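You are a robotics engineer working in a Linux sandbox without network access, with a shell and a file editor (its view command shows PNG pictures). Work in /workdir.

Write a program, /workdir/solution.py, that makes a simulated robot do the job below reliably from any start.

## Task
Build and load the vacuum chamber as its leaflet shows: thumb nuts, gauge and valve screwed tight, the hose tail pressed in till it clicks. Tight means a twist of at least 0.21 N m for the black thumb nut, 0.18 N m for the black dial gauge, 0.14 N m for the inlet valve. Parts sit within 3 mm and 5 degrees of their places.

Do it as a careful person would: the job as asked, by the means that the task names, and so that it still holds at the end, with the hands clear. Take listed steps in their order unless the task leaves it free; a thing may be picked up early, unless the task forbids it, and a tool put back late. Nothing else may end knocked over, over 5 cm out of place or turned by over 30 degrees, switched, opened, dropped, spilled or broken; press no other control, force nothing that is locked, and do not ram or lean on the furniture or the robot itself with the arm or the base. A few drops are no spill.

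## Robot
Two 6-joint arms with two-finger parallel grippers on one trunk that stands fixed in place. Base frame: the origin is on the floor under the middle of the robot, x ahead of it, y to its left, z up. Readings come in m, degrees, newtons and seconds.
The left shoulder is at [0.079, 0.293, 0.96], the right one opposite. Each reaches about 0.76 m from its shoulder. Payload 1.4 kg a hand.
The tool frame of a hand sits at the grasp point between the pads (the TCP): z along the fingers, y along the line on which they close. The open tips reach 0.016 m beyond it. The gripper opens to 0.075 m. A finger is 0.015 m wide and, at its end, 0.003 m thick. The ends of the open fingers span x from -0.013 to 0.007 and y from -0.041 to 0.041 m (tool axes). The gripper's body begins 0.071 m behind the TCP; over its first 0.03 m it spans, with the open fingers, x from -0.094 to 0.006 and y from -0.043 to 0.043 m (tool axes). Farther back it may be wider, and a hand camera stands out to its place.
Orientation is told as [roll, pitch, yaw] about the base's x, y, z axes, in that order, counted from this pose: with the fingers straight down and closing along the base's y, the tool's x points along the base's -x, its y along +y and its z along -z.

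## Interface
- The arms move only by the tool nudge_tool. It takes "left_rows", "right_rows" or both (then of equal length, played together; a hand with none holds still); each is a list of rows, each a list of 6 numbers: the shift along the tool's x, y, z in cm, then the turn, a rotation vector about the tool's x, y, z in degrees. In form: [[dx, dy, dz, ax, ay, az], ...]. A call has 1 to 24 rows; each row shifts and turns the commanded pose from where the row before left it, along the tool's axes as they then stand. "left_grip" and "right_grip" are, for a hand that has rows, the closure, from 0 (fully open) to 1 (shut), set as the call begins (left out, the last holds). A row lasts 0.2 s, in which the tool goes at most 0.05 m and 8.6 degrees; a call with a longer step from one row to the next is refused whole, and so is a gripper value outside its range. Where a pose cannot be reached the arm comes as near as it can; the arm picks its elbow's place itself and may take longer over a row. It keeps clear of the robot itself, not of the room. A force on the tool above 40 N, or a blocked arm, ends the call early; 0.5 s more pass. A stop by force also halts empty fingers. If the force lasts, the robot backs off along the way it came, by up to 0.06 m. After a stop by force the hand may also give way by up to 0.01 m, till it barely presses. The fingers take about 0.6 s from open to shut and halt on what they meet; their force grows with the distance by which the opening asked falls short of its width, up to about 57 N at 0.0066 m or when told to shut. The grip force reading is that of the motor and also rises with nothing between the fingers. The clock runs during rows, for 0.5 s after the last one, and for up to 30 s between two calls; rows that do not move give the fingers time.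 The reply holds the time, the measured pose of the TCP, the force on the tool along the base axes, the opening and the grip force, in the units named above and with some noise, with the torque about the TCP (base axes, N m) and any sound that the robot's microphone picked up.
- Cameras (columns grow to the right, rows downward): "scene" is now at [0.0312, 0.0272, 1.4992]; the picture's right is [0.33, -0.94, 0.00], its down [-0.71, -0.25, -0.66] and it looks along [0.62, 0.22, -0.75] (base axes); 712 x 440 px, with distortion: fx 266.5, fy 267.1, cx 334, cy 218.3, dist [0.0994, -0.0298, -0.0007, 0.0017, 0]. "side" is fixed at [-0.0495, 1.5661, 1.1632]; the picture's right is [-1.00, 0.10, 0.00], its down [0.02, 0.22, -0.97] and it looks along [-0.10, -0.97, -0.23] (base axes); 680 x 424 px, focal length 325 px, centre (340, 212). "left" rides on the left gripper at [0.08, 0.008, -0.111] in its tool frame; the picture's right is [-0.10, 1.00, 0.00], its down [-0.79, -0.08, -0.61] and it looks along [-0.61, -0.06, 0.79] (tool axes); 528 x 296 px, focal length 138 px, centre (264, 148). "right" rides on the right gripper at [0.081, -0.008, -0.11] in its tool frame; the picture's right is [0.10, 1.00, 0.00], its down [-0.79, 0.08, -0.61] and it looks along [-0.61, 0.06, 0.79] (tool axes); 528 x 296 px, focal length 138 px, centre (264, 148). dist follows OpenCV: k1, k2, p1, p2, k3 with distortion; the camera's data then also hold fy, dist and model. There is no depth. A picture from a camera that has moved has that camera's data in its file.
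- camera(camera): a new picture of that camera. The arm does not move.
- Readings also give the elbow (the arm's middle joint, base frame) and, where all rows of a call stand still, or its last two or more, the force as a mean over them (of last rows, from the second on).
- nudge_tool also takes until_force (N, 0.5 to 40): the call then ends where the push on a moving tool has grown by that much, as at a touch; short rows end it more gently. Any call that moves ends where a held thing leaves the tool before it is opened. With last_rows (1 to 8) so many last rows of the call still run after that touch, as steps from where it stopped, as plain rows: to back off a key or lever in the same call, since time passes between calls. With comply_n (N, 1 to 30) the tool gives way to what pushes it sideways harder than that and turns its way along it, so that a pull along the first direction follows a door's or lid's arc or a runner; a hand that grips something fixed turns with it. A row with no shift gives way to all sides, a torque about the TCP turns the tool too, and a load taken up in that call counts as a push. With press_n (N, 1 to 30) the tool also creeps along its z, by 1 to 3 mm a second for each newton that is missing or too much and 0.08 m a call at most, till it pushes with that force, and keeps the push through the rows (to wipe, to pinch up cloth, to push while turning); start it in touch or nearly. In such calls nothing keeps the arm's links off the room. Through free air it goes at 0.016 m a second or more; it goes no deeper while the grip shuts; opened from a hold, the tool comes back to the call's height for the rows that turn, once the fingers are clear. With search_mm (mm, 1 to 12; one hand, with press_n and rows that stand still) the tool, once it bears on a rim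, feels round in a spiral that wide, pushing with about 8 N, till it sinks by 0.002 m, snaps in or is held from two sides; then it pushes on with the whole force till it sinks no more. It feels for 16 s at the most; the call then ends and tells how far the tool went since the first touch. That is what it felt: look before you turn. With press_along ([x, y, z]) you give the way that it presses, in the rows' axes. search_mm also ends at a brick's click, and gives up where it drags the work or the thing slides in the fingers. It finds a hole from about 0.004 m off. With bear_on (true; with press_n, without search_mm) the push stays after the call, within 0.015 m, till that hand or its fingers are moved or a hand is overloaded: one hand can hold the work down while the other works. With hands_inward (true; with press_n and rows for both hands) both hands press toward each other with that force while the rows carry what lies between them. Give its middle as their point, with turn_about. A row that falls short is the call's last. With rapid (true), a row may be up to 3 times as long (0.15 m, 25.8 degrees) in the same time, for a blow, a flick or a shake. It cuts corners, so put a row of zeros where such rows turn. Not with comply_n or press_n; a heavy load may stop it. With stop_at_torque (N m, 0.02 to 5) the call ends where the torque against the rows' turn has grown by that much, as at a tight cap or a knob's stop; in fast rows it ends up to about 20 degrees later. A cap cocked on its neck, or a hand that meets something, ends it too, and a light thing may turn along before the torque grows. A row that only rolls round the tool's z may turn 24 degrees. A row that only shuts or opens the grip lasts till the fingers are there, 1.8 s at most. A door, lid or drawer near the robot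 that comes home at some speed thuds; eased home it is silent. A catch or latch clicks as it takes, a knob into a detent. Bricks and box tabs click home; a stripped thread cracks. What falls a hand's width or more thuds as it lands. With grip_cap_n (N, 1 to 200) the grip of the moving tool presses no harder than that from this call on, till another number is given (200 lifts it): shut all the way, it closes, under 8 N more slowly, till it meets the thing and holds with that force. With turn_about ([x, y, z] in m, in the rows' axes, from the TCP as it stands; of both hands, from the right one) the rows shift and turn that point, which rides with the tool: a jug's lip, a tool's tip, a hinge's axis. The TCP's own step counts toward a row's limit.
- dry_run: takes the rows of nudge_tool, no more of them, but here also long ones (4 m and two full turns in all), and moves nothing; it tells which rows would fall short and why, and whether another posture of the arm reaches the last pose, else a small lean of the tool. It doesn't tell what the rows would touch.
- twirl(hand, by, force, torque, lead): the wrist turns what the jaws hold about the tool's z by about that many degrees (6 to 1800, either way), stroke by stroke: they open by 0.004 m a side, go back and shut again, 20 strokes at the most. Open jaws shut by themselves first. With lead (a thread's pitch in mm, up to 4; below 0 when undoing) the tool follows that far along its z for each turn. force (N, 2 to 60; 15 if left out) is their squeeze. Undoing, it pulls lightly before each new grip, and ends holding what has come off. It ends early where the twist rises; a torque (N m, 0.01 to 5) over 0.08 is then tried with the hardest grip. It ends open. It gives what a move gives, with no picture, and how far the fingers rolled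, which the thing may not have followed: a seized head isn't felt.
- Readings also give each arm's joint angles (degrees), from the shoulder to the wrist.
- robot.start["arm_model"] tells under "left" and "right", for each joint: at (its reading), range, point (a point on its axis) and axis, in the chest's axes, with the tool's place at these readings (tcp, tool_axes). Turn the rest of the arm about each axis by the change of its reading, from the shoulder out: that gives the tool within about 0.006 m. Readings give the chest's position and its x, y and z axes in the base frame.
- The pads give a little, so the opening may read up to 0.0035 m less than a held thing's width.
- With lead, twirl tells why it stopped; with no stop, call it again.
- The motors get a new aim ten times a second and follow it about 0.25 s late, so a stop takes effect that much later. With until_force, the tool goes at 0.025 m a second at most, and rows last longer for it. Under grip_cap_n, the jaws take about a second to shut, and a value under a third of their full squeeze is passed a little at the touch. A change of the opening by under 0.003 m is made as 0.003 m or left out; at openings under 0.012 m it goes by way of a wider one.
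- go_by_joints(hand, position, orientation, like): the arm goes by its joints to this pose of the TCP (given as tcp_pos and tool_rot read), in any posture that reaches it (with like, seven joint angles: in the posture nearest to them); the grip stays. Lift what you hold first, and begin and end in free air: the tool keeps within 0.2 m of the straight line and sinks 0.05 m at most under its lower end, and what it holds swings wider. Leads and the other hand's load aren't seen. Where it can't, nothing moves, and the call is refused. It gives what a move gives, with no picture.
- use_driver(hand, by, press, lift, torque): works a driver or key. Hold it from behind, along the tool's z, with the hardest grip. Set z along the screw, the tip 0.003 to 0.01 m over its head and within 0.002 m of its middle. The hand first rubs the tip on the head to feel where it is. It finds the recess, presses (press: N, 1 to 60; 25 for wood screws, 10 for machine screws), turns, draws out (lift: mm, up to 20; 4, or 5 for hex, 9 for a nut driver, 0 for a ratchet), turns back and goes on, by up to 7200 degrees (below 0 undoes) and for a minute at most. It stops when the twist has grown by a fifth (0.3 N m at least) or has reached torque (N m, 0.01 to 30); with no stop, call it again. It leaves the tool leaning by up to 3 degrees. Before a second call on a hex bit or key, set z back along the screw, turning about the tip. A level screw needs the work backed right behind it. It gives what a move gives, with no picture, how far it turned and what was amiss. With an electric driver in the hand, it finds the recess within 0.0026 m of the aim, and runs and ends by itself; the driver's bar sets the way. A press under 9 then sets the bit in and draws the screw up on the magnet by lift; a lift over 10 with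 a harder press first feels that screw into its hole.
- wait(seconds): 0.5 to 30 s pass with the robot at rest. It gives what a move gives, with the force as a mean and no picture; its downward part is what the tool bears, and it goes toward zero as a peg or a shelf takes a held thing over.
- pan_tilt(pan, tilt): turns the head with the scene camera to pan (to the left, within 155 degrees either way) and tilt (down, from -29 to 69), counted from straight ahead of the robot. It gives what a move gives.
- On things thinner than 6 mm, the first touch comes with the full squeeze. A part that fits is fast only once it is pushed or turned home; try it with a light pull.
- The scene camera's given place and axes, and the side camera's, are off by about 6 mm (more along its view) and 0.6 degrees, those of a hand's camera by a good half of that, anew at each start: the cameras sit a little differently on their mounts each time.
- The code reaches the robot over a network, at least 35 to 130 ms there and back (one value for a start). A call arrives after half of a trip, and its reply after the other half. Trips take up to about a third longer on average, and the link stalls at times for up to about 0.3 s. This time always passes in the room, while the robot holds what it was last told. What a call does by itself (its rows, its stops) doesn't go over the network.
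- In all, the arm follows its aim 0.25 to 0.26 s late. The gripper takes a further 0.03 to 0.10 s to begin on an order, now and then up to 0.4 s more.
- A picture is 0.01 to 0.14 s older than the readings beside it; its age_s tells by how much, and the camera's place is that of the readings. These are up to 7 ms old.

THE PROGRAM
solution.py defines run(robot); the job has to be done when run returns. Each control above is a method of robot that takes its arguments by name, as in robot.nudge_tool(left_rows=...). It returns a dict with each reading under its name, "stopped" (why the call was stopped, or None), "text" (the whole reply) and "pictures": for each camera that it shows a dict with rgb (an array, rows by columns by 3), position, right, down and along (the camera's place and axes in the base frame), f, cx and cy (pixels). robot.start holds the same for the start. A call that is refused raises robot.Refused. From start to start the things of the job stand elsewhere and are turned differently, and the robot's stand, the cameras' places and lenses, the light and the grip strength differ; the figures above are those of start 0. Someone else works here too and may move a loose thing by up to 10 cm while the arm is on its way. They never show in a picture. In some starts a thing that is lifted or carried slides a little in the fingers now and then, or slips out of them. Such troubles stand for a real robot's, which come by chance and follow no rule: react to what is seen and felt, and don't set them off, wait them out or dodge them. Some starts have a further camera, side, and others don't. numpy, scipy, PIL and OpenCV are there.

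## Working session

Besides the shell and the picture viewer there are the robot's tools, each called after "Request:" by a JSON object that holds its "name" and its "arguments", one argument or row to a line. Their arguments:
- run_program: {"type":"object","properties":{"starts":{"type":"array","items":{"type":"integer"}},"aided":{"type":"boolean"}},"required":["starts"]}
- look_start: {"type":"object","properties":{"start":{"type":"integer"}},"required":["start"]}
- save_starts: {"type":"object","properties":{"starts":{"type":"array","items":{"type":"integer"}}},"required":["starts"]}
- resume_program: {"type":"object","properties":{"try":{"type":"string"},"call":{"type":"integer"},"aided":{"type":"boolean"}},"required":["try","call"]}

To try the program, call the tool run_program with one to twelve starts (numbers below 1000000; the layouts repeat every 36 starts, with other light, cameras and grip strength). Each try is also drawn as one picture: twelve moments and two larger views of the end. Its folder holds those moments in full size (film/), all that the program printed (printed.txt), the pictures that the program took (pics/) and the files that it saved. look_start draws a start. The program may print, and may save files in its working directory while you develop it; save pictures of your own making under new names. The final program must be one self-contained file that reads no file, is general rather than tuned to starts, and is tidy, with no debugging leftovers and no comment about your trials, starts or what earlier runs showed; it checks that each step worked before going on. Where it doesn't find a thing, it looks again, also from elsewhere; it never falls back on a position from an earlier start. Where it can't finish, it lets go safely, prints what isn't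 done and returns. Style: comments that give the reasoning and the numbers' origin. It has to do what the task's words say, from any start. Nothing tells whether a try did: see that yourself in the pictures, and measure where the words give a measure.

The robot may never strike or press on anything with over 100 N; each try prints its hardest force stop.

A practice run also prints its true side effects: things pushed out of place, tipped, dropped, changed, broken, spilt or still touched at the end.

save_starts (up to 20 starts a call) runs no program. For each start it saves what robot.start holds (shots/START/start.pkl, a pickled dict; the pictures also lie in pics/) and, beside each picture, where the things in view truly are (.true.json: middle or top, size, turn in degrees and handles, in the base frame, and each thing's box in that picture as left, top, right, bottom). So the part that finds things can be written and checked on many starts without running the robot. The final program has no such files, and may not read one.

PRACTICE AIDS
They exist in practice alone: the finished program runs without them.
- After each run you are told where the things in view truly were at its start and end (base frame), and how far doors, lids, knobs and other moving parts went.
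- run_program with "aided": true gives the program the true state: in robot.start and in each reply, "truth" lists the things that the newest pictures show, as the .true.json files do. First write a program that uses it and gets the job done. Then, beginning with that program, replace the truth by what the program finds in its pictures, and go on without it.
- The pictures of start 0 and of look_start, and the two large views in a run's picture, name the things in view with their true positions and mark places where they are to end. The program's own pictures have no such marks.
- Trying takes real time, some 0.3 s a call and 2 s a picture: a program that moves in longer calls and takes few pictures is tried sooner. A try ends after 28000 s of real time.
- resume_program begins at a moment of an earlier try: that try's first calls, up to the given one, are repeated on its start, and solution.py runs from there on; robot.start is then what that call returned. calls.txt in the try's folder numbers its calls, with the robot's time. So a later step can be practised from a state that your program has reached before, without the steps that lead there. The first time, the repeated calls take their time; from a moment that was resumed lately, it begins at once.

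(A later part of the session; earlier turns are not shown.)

```bash
cd /workdir; cat src/a_geometry.py src/b_shapes.py src/c_vision.py
```

```text
import copy
import itertools

import cv2
import numpy as np
from scipy.spatial import ConvexHull, cKDTree
from scipy.spatial.distance import cdist
from scipy.spatial.transform import Rotation

MM = 1e-3
DEG = np.pi / 180
EX, EY, EZ = np.eye(3)
FINGERS_DOWN = np.diag([-1.0, 1.0, -1.0])  # tool axes at roll = pitch = yaw = 0


class Failed(Exception):
    """A step, or one attempt at it, did not work out."""


# ---------------------------------------------------------------------------
# Poses: 4 x 4 matrices, in metres and radians; most helpers also take stacks.
# ---------------------------------------------------------------------------

def pose(rotation=None, at=(0, 0, 0)):
    T = np.eye(4)
    if rotation is not None:
        T[:3, :3] = rotation
    T[:3, 3] = at
    return T


def inverse(T):
    out = np.zeros_like(T)
    out[..., :3, :3] = np.swapaxes(T[..., :3, :3], -1, -2)
    out[..., :3, 3] = -np.einsum("...ji,...j->...i", T[..., :3, :3], T[..., :3, 3])
    out[..., 3, 3] = 1
    return out


def apply(T, points):
    return np.asarray(points, float) @ T[:3, :3].T + T[:3, 3]


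def turn(vector):
    return cv2.Rodrigues(np.asarray(vector, float))[0]


def turn_vector(rotation):
    return Rotation.from_matrix(rotation[..., :3, :3]).as_rotvec()


def flat(x=0.0, y=0.0, z=0.0, yaw=0.0):
    return pose(turn(yaw * EZ), (x, y, z))


def nudged(x):
    """The pose for a small shift x[:3] and turn x[3:]."""
    return pose(turn(x[3:]), x[:3])


def shifted(T, by):
    return pose(T[:3, :3], T[:3, 3] + by)


def yaw_of(T):
    return np.arctan2(T[1, 0] - T[0, 1], T[0, 0] + T[1, 1])


def tilt_of(T):
    return np.arccos(np.clip(T[2, 2], -1, 1))


def wrapped(angle, period=2 * np.pi):
    return (angle + period / 2) % period - period / 2


def norm(v):
    return np.sqrt(np.sum(np.square(v), axis=-1))


def unit(v):
    return v / (norm(v)[..., None] + 1e-12)


def hand_axes(heading, lean=0.0, roll=0.0):
    """Fingers down, rolled about themselves, then leaned out toward `heading`."""
    return turn(heading * EZ) @ turn(-lean * EY) @ turn(roll * EZ) @ FINGERS_DOWN


# ---------------------------------------------------------------------------
# Kinematics. The lengths are those of robot.start["arm_model"], turned to the
# posture with the upper arm upright, the forearm level and the fingers down.
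# ---------------------------------------------------------------------------

JOINTS = [0, 1, 3, 4, 5, 6]  # the third of the seven angles read is a dummy
SQUARE = np.array([0, 0, 90, 90, 90, 0]) * DEG
LOWEST = np.array([-148, -88, 2, -88, 2, -118]) * DEG
HIGHEST = np.array([173, 118, 175, 88, 178, 118]) * DEG
SHOULDER = np.array([0.020, 0, 0])
UPPER_ARM = np.array([0, 0, 0.264])
FOREARM = np.array([0.245, 0, 0.060])
WRIST_DROP = np.array([0, 0, -0.074])
WRIST_TO_TCP = np.array([0.044, 0, 0.1663])  # tool axes


def about(axis, angle):
    """Stack of rotations about base axis 0, 1 or 2."""
    R = np.zeros(np.shape(angle) + (3, 3))
    i, j = (axis + 1) % 3, (axis + 2) % 3
    R[..., axis, axis] = 1
    R[..., i, i] = R[..., j, j] = np.cos(angle)
    R[..., j, i] = np.sin(angle)
    R[..., i, j] = -R[..., j, i]
    return R


class Chain:
    def __init__(self, side):
        self.sign = 1 if side == "left" else -1
        self.root = np.array([0.06, 0.3 * self.sign, 0.96])

    def frames(self, q):
        """Tool pose, and a point on each joint's axis with its direction."""
        d, s = np.moveaxis(np.asarray(q) - SQUARE, -1, 0), self.sign
        r1 = about(2, -s * d[0])
        r2, r3, r4 = (r1 @ about(1, d[1:k].sum(0)) for k in (2, 3, 4))
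        r5 = r4 @ about(0, s * d[4])
        tool = r5 @ about(2, s * d[5]) @ FINGERS_DOWN
        shoulder = self.root + r1 @ SHOULDER
        elbow = shoulder + r2 @ UPPER_ARM
        knuckle = elbow + r3 @ FOREARM
        wrist = knuckle + r4 @ WRIST_DROP
        T = np.zeros(d.shape[1:] + (4, 4))
        T[..., :3, :3], T[..., :3, 3], T[..., 3, 3] = tool, wrist + tool @ WRIST_TO_TCP, 1
        points = np.stack([self.root + 0 * wrist, shoulder, elbow, knuckle, wrist, wrist], -2)
        axes = np.stack([-s * r1[..., 2], r1[..., 1], r1[..., 1], r1[..., 1],
                         s * r4[..., 0], s * r5[..., 2]], -2)
        return T, points, axes

    def tool(self, q):
        return self.frames(q)[0]

    def jacobian(self, q, point=(0, 0, 0)):
        """Shift of a point (tool axes) and turn of the tool, per joint angle."""
        T, points, axes = self.frames(q)
        return np.vstack([np.cross(axes, apply(T, point) - points).T, axes.T])

    def solve(self, T):
        """Elbow-up joint angles for tool poses; NaN where the arm is too short."""
        s = self.sign
        wrist = T[..., :3, 3] - T[..., :3, :3] @ WRIST_TO_TCP - self.root
        heading = np.arctan2(wrist[..., 1], wrist[..., 0])
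        M = about(2, -heading) @ T[..., :3, :3] @ FINGERS_DOWN
        pitch = np.arctan2(M[..., 0, 2], M[..., 2, 2])
        out = norm(wrist[..., :2]) - SHOULDER[0] - WRIST_DROP[2] * np.sin(pitch)
        up = wrist[..., 2] - WRIST_DROP[2] * np.cos(pitch)
        a, b, c = UPPER_ARM[2], norm(FOREARM), np.hypot(out, up)
        with np.errstate(invalid="ignore"):
            q2 = np.arctan2(out, up) - np.arccos((a * a + c * c - b * b) / (2 * a * c))
            q3 = np.arccos((c * c - a * a - b * b) / (2 * a * b)) - np.arctan2(FOREARM[0], FOREARM[2])
        return SQUARE + np.stack([-s * heading, q2, q3, pitch - q2 - q3,
                                  -s * np.arcsin(np.clip(M[..., 1, 2], -1, 1)),
                                  s * np.arctan2(M[..., 1, 0], M[..., 1, 1])], -1)

    def wrist_load(self, q):
        """Torque of the hand's weight (about 1.1 kg) on the three wrist joints."""
        T, points, axes = self.frames(q)
        middle = T[..., :3, 3] + T[..., :3, :3] @ np.array([-0.028, 0, -0.125])
        torque = np.sum(axes * np.cross(middle[..., None, :] - points, -11 * EZ), -1)
        return torque * np.array([0, 0, 0, 1, 1, 1])


# ---------------------------------------------------------------------------
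# Solids. A part is a list of them; they give its edges for the cameras, tell
# what they hide, and how far a point is from them. Sizes are given in mm.
# `tone` is the change of colour from outside an outline to inside it, as
# (brightness, red - green, blue - brightness); None where it has no fixed sign.
# ---------------------------------------------------------------------------

def spaced(length, pitch=2 * MM, least=2):
    count = max(least, int(round(length / pitch)))
    return (np.arange(count) + 0.5) / count


def edge(points, along, face_a, face_b, eye):
    """Samples of an edge between two faces: place, way, inward way, faces seen."""
    seen = sum((np.sum(n * (eye - points), -1) > 0).astype(int) for n in (face_a, face_b))
    wide = lambda v: np.broadcast_to(v, points.shape)
    return np.column_stack([points, wide(along), wide(-(face_a + face_b)), seen])


class Solid:
    def __init__(self, z, at=(0, 0), frame=None, edges="tbs", tone=None, clear=False, weight=1.0):
        self.low, self.high = z[0] * MM, z[1] * MM
        self.frame = pose(at=(at[0] * MM, at[1] * MM, 0)) if frame is None else frame
        self.local = inverse(self.frame)
        self.wanted, self.tone, self.clear, self.weight = edges, tone, clear, weight

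    def curves(self, eye):
        """The wanted edges: t(op), b(ottom), s(ides); T and B are those of a hole."""
        for c in self.edges(apply(self.local, eye)):
            R = self.frame[:3, :3].T
            yield np.column_stack([apply(self.frame, c[:, :3]), c[:, 3:6] @ R, c[:, 6:9] @ R, c[:, 9]])

    def hides(self, points, eye):
        p = apply(self.local, points)
        way = apply(self.local, eye) - p
        length = norm(way)
        way = way / length[:, None]
        rise = np.where(np.abs(way[:, 2]) < 1e-9, 1e-9, way[:, 2])
        a, b = (self.low + 2e-5 - p[:, 2]) / rise, (self.high - 2e-5 - p[:, 2]) / rise
        near, far = np.maximum(np.minimum(a, b), 0), np.minimum(np.maximum(a, b), length)
        return self.chord(p[:, :2], way[:, :2], near, far) > 0.2 * MM

    def distance(self, points):
        p = apply(self.local, points)
        side = self.sideways(p[..., :2])
        ends = np.maximum(self.low - p[..., 2], p[..., 2] - self.high)
        return np.hypot(np.maximum(side, 0), np.maximum(ends, 0)) + np.minimum(np.maximum(side, ends), 0)


class Round(Solid):
    def __init__(self, radius, z, hole=0.0, **more):
        super().__init__(z, **more)
        self.radius, self.hole = radius * MM, hole * MM

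    def edges(self, eye):
        rims = (("t", self.radius, self.high, 1, 1), ("b", self.radius, self.low, 1, -1),
                ("T", self.hole, self.high, -1, 1), ("B", self.hole, self.low, -1, -1))
        for key, radius, z, outward, upward in rims:
            if key in self.wanted:
                a = 2 * np.pi * spaced(2 * np.pi * np.sqrt(radius * 6 * MM), 1.2 * MM)
                out = np.column_stack([np.cos(a), np.sin(a), 0 * a])
                yield edge(radius * out + z * EZ, np.cross(EZ, out), outward * out, upward * EZ, eye)
        if "s" in self.wanted:
            z = self.low + spaced(self.high - self.low) * (self.high - self.low)
            for side in (1, -1):
                a = np.arctan2(eye[1], eye[0]) + side * np.arccos(min(1, self.radius / norm(eye[:2])))
                out = np.array([np.cos(a), np.sin(a), 0])
                line = edge(self.radius * out + np.outer(z, EZ), EZ, out, out, eye)
                line[:, 9] = 1
                yield line

    def chord(self, p, way, near, far):
        a, b, c = np.sum(way * way, 1) + 1e-12, np.sum(p * way, 1), np.sum(p * p, 1)

        def within(radius):
            half = np.sqrt(np.maximum(b * b - a * (c - radius ** 2), 0))
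            return np.maximum(np.minimum(far, (half - b) / a) - np.maximum(near, (-half - b) / a), 0)
        return within(self.radius - 2e-5) - (within(self.hole + 2e-5) if self.hole else 0)

    def sideways(self, p):
        r = norm(p)
        return np.maximum(r - self.radius, self.hole - r) if self.hole else r - self.radius

    def footprint(self):
        a = 2 * np.pi * spaced(2 * np.pi * self.radius, 12 * MM, 8)
        return self.radius * np.column_stack([np.cos(a), np.sin(a)])


class Prism(Solid):
    """A convex polygon, corners counterclockwise, drawn out along z."""

    def __init__(self, corners, z, **more):
        super().__init__(z, **more)
        self.corners = np.array(corners, float) * MM
        self.sides = np.roll(self.corners, -1, 0) - self.corners
        self.normals = unit(self.sides[:, ::-1] * [1, -1])
        self.offsets = np.sum(self.normals * self.corners, 1)

    def edges(self, eye):
        faces = np.column_stack([self.normals, 0 * self.offsets])
        for k, (corner, side) in enumerate(zip(self.corners, self.sides)):
            line = np.r_[corner, 0] + np.outer(spaced(norm(side), least=1), np.r_[side, 0])
            for key, z, upward in (("t", self.high, EZ), ("b", self.low, -EZ)):
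                if key in self.wanted:
                    yield edge(line + z * EZ, unit(np.r_[side, 0]), faces[k], upward, eye)
            if "s" in self.wanted:
                z = self.low + spaced(self.high - self.low) * (self.high - self.low)
                yield edge(np.r_[corner, 0] + np.outer(z, EZ), EZ, faces[k], faces[k - 1], eye)

    def chord(self, p, way, near, far):
        rate = way @ self.normals.T
        rate = np.where(np.abs(rate) < 1e-9, 1e-9, rate)
        t = (self.offsets - 2e-5 - p @ self.normals.T) / rate
        return (np.minimum(np.where(rate > 0, t, 9).min(1), far)
                - np.maximum(np.where(rate < 0, t, -9).max(1), near))

    def sideways(self, p):
        return (p @ self.normals.T - self.offsets).max(-1)

    def footprint(self):
        return np.vstack([c + np.outer(spaced(norm(s), 12 * MM, 1) - spaced(norm(s), 12 * MM, 1)[0], s)
                          for c, s in zip(self.corners, self.sides)])


def box(x, y, z, **more):
    return Prism([(x[0], y[0]), (x[1], y[0]), (x[1], y[1]), (x[0], y[1])], z, **more)


def hexagon(radius, z, start=0.0, **more):
    a = start + np.arange(6) * np.pi / 3
    return Prism(radius * np.column_stack([np.cos(a), np.sin(a)]), z, **more)


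class Wire:
    """A bare outline that hides nothing; `inward` points to the part's side of it."""
    clear, weight = True, 1.0

    def __init__(self, corners, inward, tone):
        self.corners, self.inward, self.tone = np.array(corners, float) * MM, np.array(inward, float), tone

    def curves(self, eye):
        for a, b in zip(self.corners, self.corners[1:]):
            line = a + np.outer(spaced(1, 0.125), b - a)
            yield np.column_stack([line, np.tile(np.r_[unit(b - a), self.inward, 1], (len(line), 1))])


# ---------------------------------------------------------------------------
# Pictures, and fitting a part's edges to them
# ---------------------------------------------------------------------------

def sample(image, pixels):
    shape = pixels.shape[:-1]
    u, v = pixels.reshape(shape[0], -1, 2).astype(np.float32).transpose(2, 0, 1)
    out = cv2.remap(image, u, v, cv2.INTER_CUBIC, borderMode=cv2.BORDER_REPLICATE)
    return out.reshape(shape + image.shape[2:])


class View:
    """One picture as a pinhole camera at the pose T (x right, y down, z ahead)."""

    def __init__(self, picture):
        self.f = picture["f"]
        self.middle = np.array([picture["cx"], picture["cy"]]) - 0.5  # counted from pixel centres
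        self.K = np.array([[self.f, 0, self.middle[0]], [0, self.f, self.middle[1]], [0, 0, 1]])
        self.rgb = np.ascontiguousarray(picture["rgb"])
        self.free = np.ones(self.rgb.shape[:2], np.uint8)  # 0 where the robot is in the way
        if "dist" in picture:
            lens = self.K.copy()
            lens[1, 1] = picture.get("fy", self.f)
            maps = cv2.initUndistortRectifyMap(lens, np.array(picture["dist"], float), None, self.K,
                                               self.free.shape[::-1], cv2.CV_32FC1)
            self.rgb = cv2.remap(self.rgb, *maps, cv2.INTER_CUBIC)
            self.free = cv2.erode(cv2.remap(self.free, *maps, cv2.INTER_NEAREST), np.ones((5, 5)))
        axes = np.array([picture["right"], picture["down"], picture["along"]]).T
        self.T = pose(Rotation.from_matrix(axes).as_matrix(), picture["position"])
        self.arm = None
        self.balance(np.ones(3))

    def balance(self, gains):
        rgb = self.rgb.astype(np.float32) * np.asarray(gains, np.float32)
        light = rgb.mean(2)
        self.colour = cv2.GaussianBlur(np.dstack([light, rgb[..., 0] - rgb[..., 1], rgb[..., 2] - light]),
                                       (0, 0), 0.5)
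        self.du, self.dv = (cv2.Scharr(self.colour, -1, *d) / 32 for d in ((1, 0), (0, 1)))

    def pixels(self, points):
        """Pixels of points in the camera's axes; those behind it land far outside."""
        ahead = points[..., 2:] > 0.01
        return np.where(ahead, points[..., :2] / np.maximum(points[..., 2:], 0.01) * self.f + self.middle, -99)

    def project(self, points):
        return self.pixels(apply(inverse(self.T), points))

    def rays(self, pixels):
        flat_rays = np.concatenate([(pixels - self.middle) / self.f, np.ones(pixels.shape[:-1] + (1,))], -1)
        return unit(flat_rays @ self.T[:3, :3].T)

    def usable(self, pixels):
        rows, columns = self.free.shape
        u, v = np.moveaxis(np.round(pixels).astype(int), -1, 0)
        inside = (u > 1) & (u < columns - 2) & (v > 1) & (v < rows - 2)
        return inside & (self.free[np.clip(v, 0, rows - 1), np.clip(u, 0, columns - 1)] > 0)

    def cover(self, points, margin=2):
        """Mark the convex hull of these points (camera axes) as not usable."""
        points = points[points[:, 2] > 0.011]
        if len(points) > 2:
            hull = cv2.convexHull(np.round(np.clip(self.pixels(points), -3000, 3000)).astype(np.int32))
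            cv2.fillConvexPoly(self.free, hull, 0)
            cv2.polylines(self.free, [hull], True, 0, 2 * margin)


class Outline:
    """The edges of solids at the pose T that a view can see, as short samples."""

    def __init__(self, view, solids, T, others=(), masked=True):
        self.view, self.to_camera = view, inverse(view.T) @ T
        eye = inverse(self.to_camera)[:3, 3]
        curves = [(s, c) for s in solids for c in s.curves(eye)]
        per_curve = lambda values: np.repeat(np.array(values, float), [len(c) for _, c in curves], 0)
        data = np.vstack([c for _, c in curves])
        points, along, inward, faces = data[:, :3], data[:, 3:6], data[:, 6:9], data[:, 9]
        pixels = self.pixels(points)
        shown = (faces > 0) | (per_curve([s.clear for s, _ in curves]) > 0)
        for solid in solids:
            if not solid.clear:
                shown[shown] = ~solid.hides(points[shown], eye)
        self.whole = max(shown.sum(), 1)
        shown &= view.usable(pixels) if masked else pixels[:, 0] > 0
        for other_solids, other_T in others:
            relative = inverse(other_T) @ T
            there, other_eye = apply(relative, points), apply(relative, eye)
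            for solid in other_solids:
                if not solid.clear and shown.any():
                    shown[shown] = ~solid.hides(there[shown], other_eye)
        # A crease close beside an outline would only be drawn to that stronger edge.
        crease = faces == 2
        if (shown & crease).any() and (shown & ~crease).any():
            gap = cKDTree(pixels[shown & ~crease]).query(pixels[shown & crease])[0]
            shown[shown & crease] = gap > 2.5
        step = self.pixels(points + 1e-4 * along) - pixels
        normals = unit(step[:, ::-1] * [1, -1])
        normals[np.sum(normals * (self.pixels(points + 1e-4 * inward) - pixels), 1) < 0] *= -1
        tones = unit(per_curve([(0, 0, 0) if s.tone is None else s.tone for s, _ in curves]))
        tones[crease] = 0
        # Samples closer than a pixel and a half share their evidence.
        weights = per_curve([s.weight for s, _ in curves]) * np.where(crease, 0.5, 1)
        weights *= np.clip(norm(step) * 1e4 * 1.5 * MM, 0.1, 1.5) / 1.5
        self.all_points, self.shown = points, shown
        self.points, self.at, self.normals = points[shown], pixels[shown], normals[shown]
        self.tones, self.weights = tones[shown], weights[shown]
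        self.curve = per_curve(range(len(curves)))[shown]

    def pixels(self, points):
        return self.view.pixels(apply(self.to_camera, points))

    def strength(self, gradient):
        """Edge strength from colour gradients (sample, position, channel)."""
        signed = np.einsum("npc,nc->np", gradient, self.tones)
        return np.where(self.tones.any(1)[:, None], signed, norm(gradient))

    def measure(self, reach):
        """Offset in pixels to the picture's edge along each normal, and its clarity."""
        offsets = np.arange(-reach - 0.5, reach + 0.75, 0.25)
        at = self.at[:, None] + offsets[:, None] * self.normals[:, None]
        own = (sample(self.view.du, at) * self.normals[:, None, :1]
               + sample(self.view.dv, at) * self.normals[:, None, 1:])
        # Pooling along the curve lifts faint edges over the grain and the wood's streaks.
        pooled, count = own.copy(), np.ones(len(own))
        for k in (1, 2):
            near = (self.curve[k:] == self.curve[:-k]) & (norm(self.at[k:] - self.at[:-k]) < 8)
            pooled[k:] += own[:-k] * near[:, None, None]
            pooled[:-k] += own[k:] * near[:, None, None]
            count[k:] += near
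            count[:-k] += near
        strength = np.maximum(self.strength(pooled / count[:, None, None]), 0)
        inner = strength[:, 1:-1]
        peaks = (inner >= strength[:, :-2]) & (inner > strength[:, 2:])
        merit = peaks * np.sqrt(inner) * np.exp(-(offsets[1:-1] / reach) ** 2)
        best, rows = merit.argmax(1) + 1, np.arange(len(merit))
        before, peak, after = (strength[rows, best + k] for k in (-1, 0, 1))
        offset = offsets[best] + 0.125 * (before - after) / np.minimum(before - 2 * peak + after, -1e-6)
        clarity = np.clip((peak - 1.5) / 6, 0, 1) * (merit.max(1) > 0)  # the grain gives about 1.5
        return np.where(clarity > 0, offset, 0), clarity

    def jacobian(self):
        """Pixels along the normals per shift and turn of the part, in its own axes."""
        p = apply(self.to_camera, self.points)
        slope = np.column_stack([self.normals, -np.sum(self.normals * p[:, :2], 1) / p[:, 2]])
        slope = (slope * self.view.f / p[:, 2:]) @ self.to_camera[:3, :3]
        return np.column_stack([slope, np.cross(self.points, slope)])

    def best_shift(self, radius):
        """The shift in whole pixels that puts the outline on the most edges."""
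        steps = np.arange(-radius, radius + 1)
        shifts = np.stack(np.meshgrid(steps, steps), -1).reshape(-1, 2)
        rows, columns = self.view.free.shape
        u, v = np.moveaxis(np.round(self.at[:, None] + shifts).astype(int), -1, 0)
        u, v = np.clip(u, 0, columns - 1), np.clip(v, 0, rows - 1)
        du, dv, n = self.view.du[v, u], self.view.dv[v, u], self.normals[:, None]
        across = self.strength(du * n[..., :1] + dv * n[..., 1:])
        merit = np.clip(across - 0.5 * norm(du * n[..., 1:] - dv * n[..., :1]), 0, 12)
        merit = self.weights @ merit / self.weights.sum() * (1 - 0.1 * (norm(shifts) / radius) ** 2)
        return shifts[merit.argmax()], merit.max()


class Fit:
    """A part's pose from its edges in some views, held toward a prior.

    `spread` is the prior's standard deviation of shift (mm) and turn (degrees) in the
    part's axes, or its covariance. `match` is the share of the visible edges that were
    found where the pose puts them, and `seen` the share of the part in the best view.
    """

    def __init__(self, views, solids, T, spread, others=(), reaches=(4, 3, 2, 1.5, 1.5), start=None,
                 masked=True):
        spread = np.array(spread, float)
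        covariance = spread if spread.ndim == 2 else np.diag((spread * np.repeat([MM, DEG], 3)) ** 2)
        prior = np.linalg.inv(covariance)
        self.T, self.match, self.seen, self.information = T if start is None else start, 0.0, 0.0, prior
        for reach in reaches:
            outlines = [Outline(view, solids, self.T, others, masked) for view in views]
            outlines = [o for o in outlines if len(o.at) > 5]
            if not outlines:
                self.match = self.seen = 0.0
                return
            offset, clarity = np.hstack([o.measure(reach) for o in outlines])
            J, weights = np.vstack([o.jacobian() for o in outlines]), np.hstack([o.weights for o in outlines])
            back = inverse(self.T) @ T
            pull, step = prior @ np.r_[back[:3, 3], turn_vector(back)], np.zeros(6)
            for _ in range(6):
                miss = offset - J @ step
                # Neighbouring samples share their errors, so each counts as 0.7 px, not 0.3.
                w = weights * clarity / (1 + (miss / (0.4 * reach)) ** 2) ** 2 / 0.7 ** 2
                self.information = J.T @ (J * w[:, None]) + prior
                step = np.linalg.solve(self.information, J.T @ (w * offset) + pull)
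            self.T = self.T @ nudged(step)
            self.match = weights @ (clarity * (np.abs(miss) < 0.7)) / weights.sum()
            self.seen = max(len(o.at) / o.whole for o in outlines)
```

```bash
cd /workdir; cat src/d_arm.py
```

```text
# ---------------------------------------------------------------------------
# One arm: its true pose, and moves that allow for its soft, sticky joints.
# A joint is a spring with dry friction: it trails its aim by a fixed angle while
# it slides and stands still inside that band. So the rows are worked out in joint
# space, with the aim led by that angle, and end with the aim in the band's middle.
# ---------------------------------------------------------------------------

TRAIL = np.array([0.35, 1.35, 1.10, 1.20, 1.05, 0.75]) * DEG  # aim minus reading, sliding
DRAG = np.array([0.2, 0.2, 0.2, 1.0, 1.0, 1.0])  # viscous lag, in rows
STIFFNESS = np.array([80.0, 80, 80, 5, 5, 5])  # N m / rad
FLEX = np.array([0, 0, 0, 0.35, 0.6, 0.6]) * DEG  # bend past the encoder, per N m
FULL_OPENING = 75 * MM
ROW_SHIFT, ROW_TURN, CALL_ROWS = 0.049, 8.4 * DEG, 24  # just inside the limits of nudge_tool


class Link:
    """The robot's calls, keeping the newest readings."""

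    def __init__(self, robot):
        self.robot, self.readings = robot, dict(robot.start)

    def call(self, name, **arguments):
        try:
            reply = getattr(self.robot, name)(**arguments)
        except self.robot.Refused as refusal:
            raise Failed(f"{name} was refused: {refusal}") from None
        self.readings.update(reply)
        return reply


class Arm:
    def __init__(self, link, side):
        self.link, self.side, self.chain = link, side, Chain(side)
        self.offsets = np.zeros(6)  # true minus read joint angles; see calibrate()
        self.aim = self.read()
        self.mount = inverse(self.chain.tool(self.aim)) @ View(link.readings["pictures"][side]).T
        self.friction = np.column_stack([np.zeros(6), TRAIL])  # per joint: middle and half width of its band
        self.doubt = np.tile(np.diag([0.4 * DEG, 0.15 * DEG]) ** 2, (6, 1, 1))
        self.kick = np.full((6, 2), 1.3) * TRAIL[:, None]  # pulse that just frees a joint, each way
        self.closure, self.load = 0.0, None  # load: balls round what it holds, in the tool's axes

    def reading(self, name):
        return np.array(self.link.readings[f"{self.side}_{name}"])

    def read(self):
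        """The angles are read to 0.1 degrees and the TCP to 0.1 mm; together they give about 0.03."""
        q = self.reading("joint angles")[JOINTS] * DEG
        T, J = self.chain.tool(q), self.chain.jacobian(q)
        axes = Rotation.from_euler("xyz", self.reading("tool_rot"), degrees=True).as_matrix() @ FINGERS_DOWN
        miss = np.r_[np.zeros(6), 4 * (self.reading("tcp_pos") - T[:3, 3]), turn_vector(axes @ T[:3, :3].T)]
        return q + np.linalg.lstsq(np.vstack([np.eye(6), 4 * J[:3], J[3:]]), miss, rcond=None)[0]

    def error(self, q):
        return self.offsets + FLEX * self.chain.wrist_load(q)

    @property
    def q(self):
        read = self.read()
        return read + self.error(read)

    @property
    def tool(self):
        return self.chain.tool(self.q)

    @property
    def opening(self):
        return float(self.reading("opening"))

    def room(self, q):
        """The least angle between true joint angles and the ends of their ranges; -1 if unreachable."""
        read = q - self.offsets
        room = np.minimum(read - LOWEST, HIGHEST - read)
        room[..., 2] -= 20 * DEG  # the elbow is straight at 14 degrees, and of no use near there
        return np.nan_to_num(room.min(-1), nan=-1.0)

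    def send(self, aims, **options):
        """Play joint aims as rows, split where a step is too long."""
        aims = np.clip(np.vstack([self.aim, aims]), LOWEST + 0.2 * DEG, HIGHEST - 0.2 * DEG)
        aims[0], aims[:, 2] = self.aim, np.maximum(aims[:, 2], 17 * DEG)
        played = [self.aim]
        for before, after in zip(aims, aims[1:]):
            step = inverse(self.chain.tool(before)) @ self.chain.tool(after)
            count = int(max(norm(step[:3, 3]) / ROW_SHIFT, norm(turn_vector(step)) / ROW_TURN) * 1.03) + 1
            played += list(np.linspace(before, after, count + 1)[1:])
        poses = self.chain.tool(np.array(played))
        steps = inverse(poses[:-1]) @ poses[1:]
        rows = np.column_stack([steps[:, :3, 3] * 100, turn_vector(steps) / DEG]).tolist()
        for first in range(0, len(rows), CALL_ROWS):
            reply = self.link.call("nudge_tool", **{f"{self.side}_rows": rows[first:first + CALL_ROWS],
                                                    f"{self.side}_grip": self.closure}, **options)
            if reply["stopped"]:
                self.lose_aim()
                raise Failed(f"the {self.side} arm was stopped: {reply['stopped']}")
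        self.aim = played[-1]

    def lose_aim(self):
        """After a stop the robot aims at where the arm stands."""
        self.aim = self.read()

    def expect_new_load(self, degrees=0.5):
        self.doubt[:, 0, 0] += (degrees * DEG) ** 2

    def follow(self, path, push=None, free=True, hold=2, **options):
        """Run along true joint angles, one a row. `push` is a wrench to end with (tool on work)."""
        start = self.read()
        path = np.vstack([start, path - self.error(np.asarray(path))])
        steps = np.diff(path, axis=0)
        speed = np.vstack([(steps[:-1] + steps[1:]) / 2, 0 * start])
        way = np.zeros_like(path)
        for k in range(len(steps)):
            moving = np.clip(steps[k] / (0.03 * DEG), -1, 1)
            way[k + 1] = np.where(np.abs(moving) < 1, np.clip(way[k] + moving, -1, 1), moving)
        way[0] = way[1]
        middle, half = self.friction.T
        aims = path + middle + half * way + DRAG * np.vstack([0 * start, speed])
        aims = np.vstack([aims] + [aims[-1]] * hold)
        if push is not None:
            aims += np.outer(np.linspace(0, 1, len(aims)), self.chain.jacobian(path[-1]).T @ push / STIFFNESS)
        elif free:
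            aims = np.vstack([aims, path[-1] + middle])
        self.send(aims, **options)
        if free and push is None:
            slid = np.sum(steps[-4:] * way[-1], 0) > 0.6 * DEG
            self.learn(path[-1] - self.read(), way[-1], slid)

    def learn(self, short, way, slid):
        """Kalman update of each joint's band from how far it fell short; the band drifts with posture."""
        self.doubt[:, 0, 0] += (0.1 * DEG) ** 2
        for j in np.flatnonzero(slid):
            h = np.array([1, way[j]])
            gain = self.doubt[j] @ h / (h @ self.doubt[j] @ h + (0.15 * DEG) ** 2)
            self.friction[j] += gain * np.clip(short[j], -2 * DEG, 2 * DEG)
            self.doubt[j] -= np.outer(gain, h @ self.doubt[j])

    def timed(self, path, pace):
        """Rows along a joint path with a soft start and stop; `pace` is metres per row."""
        poses = self.chain.tool(path)
        steps = inverse(poses[:-1]) @ poses[1:]
        length = np.r_[0, np.cumsum(np.maximum(norm(steps[:, :3, 3]), 0.3 * norm(turn_vector(steps))) + 1e-9)]
        count = int(length[-1] / pace) + 2
        speed = np.minimum(np.minimum(np.arange(count) + 1, count - np.arange(count)), 3.0)
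        at = np.cumsum(speed) / speed.sum() * length[-1]
        return np.column_stack([np.interp(at, length, joint) for joint in path.T])

    def line(self, goal, start=None, count=12):
        """Joint angles along the straight way of the tool to a pose."""
        start = self.tool if start is None else start
        share = np.linspace(0, 1, count)[:, None]
        poses = np.tile(np.eye(4), (count, 1, 1))
        poses[:, :3, 3] = start[:3, 3] + share * (goal[:3, 3] - start[:3, 3])
        poses[:, :3, :3] = start[:3, :3] @ Rotation.from_rotvec(share * turn_vector(inverse(start) @ goal)).as_matrix()
        return self.chain.solve(poses)

    def move(self, goal, pace=0.008, **options):
        path = self.line(goal)
        if np.isnan(path).any() or self.room(path[-1]) < -0.5 * DEG:
            raise Failed(f"out of the {self.side} arm's reach")
        self.follow(self.timed(path, pace), **options)

    def rest(self, rows=1):
        """Put the aim in the middle of the bands where the arm stands: it then presses on nothing."""
        self.send([self.read() + self.friction[:, 0]] * rows)

    def grip(self, opening, rows=4, **options):
        self.closure = float(np.clip(1 - opening / FULL_OPENING, 0, 1))
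        self.send([self.aim] * rows, **options)

    def trim(self, point, goal, within=0.3 * MM, tries=10):
        """Bring a point of the tool over `goal`, to a fraction of a millimetre.

        The big joints jump by millimetres when they break free. Two wrist joints, given
        one-row pulses, step by about 0.45 of what the pulse has over their breakaway.
        """
        for _ in range(tries):
            before = self.read()
            miss = (goal - apply(self.tool, point))[:2]
            if norm(miss) < within:
                return True
            J = self.chain.jacobian(self.q, point)[:2]
            joints = max(([3, 4], [3, 0], [2, 4]), key=lambda pair: abs(np.linalg.det(J[:, pair])) * (
                3 if pair == [3, 4] else 1))
            want, pulse = np.zeros(6), np.zeros(6)
            want[joints] = np.linalg.solve(J[:, joints], miss)
            joints = [j for j in joints if norm(J[:, j] * want[j]) > 0.6 * within]
            for j in joints:
                pulse[j] = np.sign(want[j]) * (self.kick[j, int(want[j] > 0)] + 2.0 * min(abs(want[j]), DEG))
            middle = before + self.friction[:, 0]
            self.send([middle + pulse, middle + np.clip(want, -0.5 * DEG, 0.5 * DEG)])
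            moved = self.read() - before
            for j in joints:
                short = min(abs(want[j]), DEG) - moved[j] * np.sign(want[j])
                stuck = abs(moved[j]) < 0.06 * DEG
                self.kick[j, int(want[j] > 0)] += np.clip(1.2 * short + 0.1 * DEG * stuck, -0.5 * DEG, 0.5 * DEG)
            self.kick = np.clip(self.kick, 0.3 * TRAIL[:, None], 2.5 * TRAIL[:, None])
        return False

    def look(self):
        view = View(self.link.call("camera", camera=self.side)["pictures"][self.side])
        view.arm, view.read, view.opening = self, self.read(), self.opening
        self.locate(view)
        for hull in hand_hulls(view.opening):
            view.cover(apply(inverse(self.mount), hull))
        return view

    def locate(self, view):
        view.tool = self.chain.tool(view.read + self.error(view.read))
        view.T = view.tool @ self.mount


# The finger in the tool's axes (mm), measured with both hands' cameras: at each z the
# x of its back edge and its thickness. Its front face is at x = 6, its pad is flat.
FINGER = np.array([(14.5, -9.8, 1.9), (8, -15.8, 3.1), (0, -21.6, 4.6), (-10, -28.1, 6.2),
                   (-25, -37.2, 12.4), (-45, -50.9, 20.8), (-71, -94, 24)])
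FINGER_FRONT, FINGER_END = 6.0, 15.4
PAD_THICKNESS = 0.9  # the fingers look that much farther out than the opening reads
DARK = (-1, 0, 0)


def finger_outline(opening):
    wires, pad = [], opening / MM / 2 + PAD_THICKNESS
    for side in (1, -1):
        if pad > 10:
            wires.append(Wire([(x, side * pad, z) for z, x, _ in FINGER[:6]], (0, side, 0), DARK))
        wires.append(Wire([(FINGER_FRONT, side * (pad + t), z) for z, _, t in FINGER[:6]], (0, -side, 0), DARK))
        wires.append(Wire([(FINGER_FRONT, side * (pad + y), FINGER_END) for y in (0.3, 1.5)], -EZ, DARK))
    return wires


def hand_hulls(opening):
    """Convex pieces of the hand that stand in its own camera's picture."""
    pad = opening / MM / 2 + PAD_THICKNESS
    hulls = [list(itertools.product((-94, 8), (-46, 46), (-71, -100))),
             list(itertools.product((-80, 20), (-36, 36), (-85, -135)))]
    for side, first in itertools.product((1, -1), range(len(FINGER) - 1)):
        hulls.append([(x, side * (pad + y), z + (z > 10)) for z, back, thick in FINGER[first:first + 2]
                      for x, y in ((back, 0), (FINGER_FRONT, 0), (FINGER_FRONT, thick))])
    return [np.array(hull, float) * MM for hull in hulls]
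```

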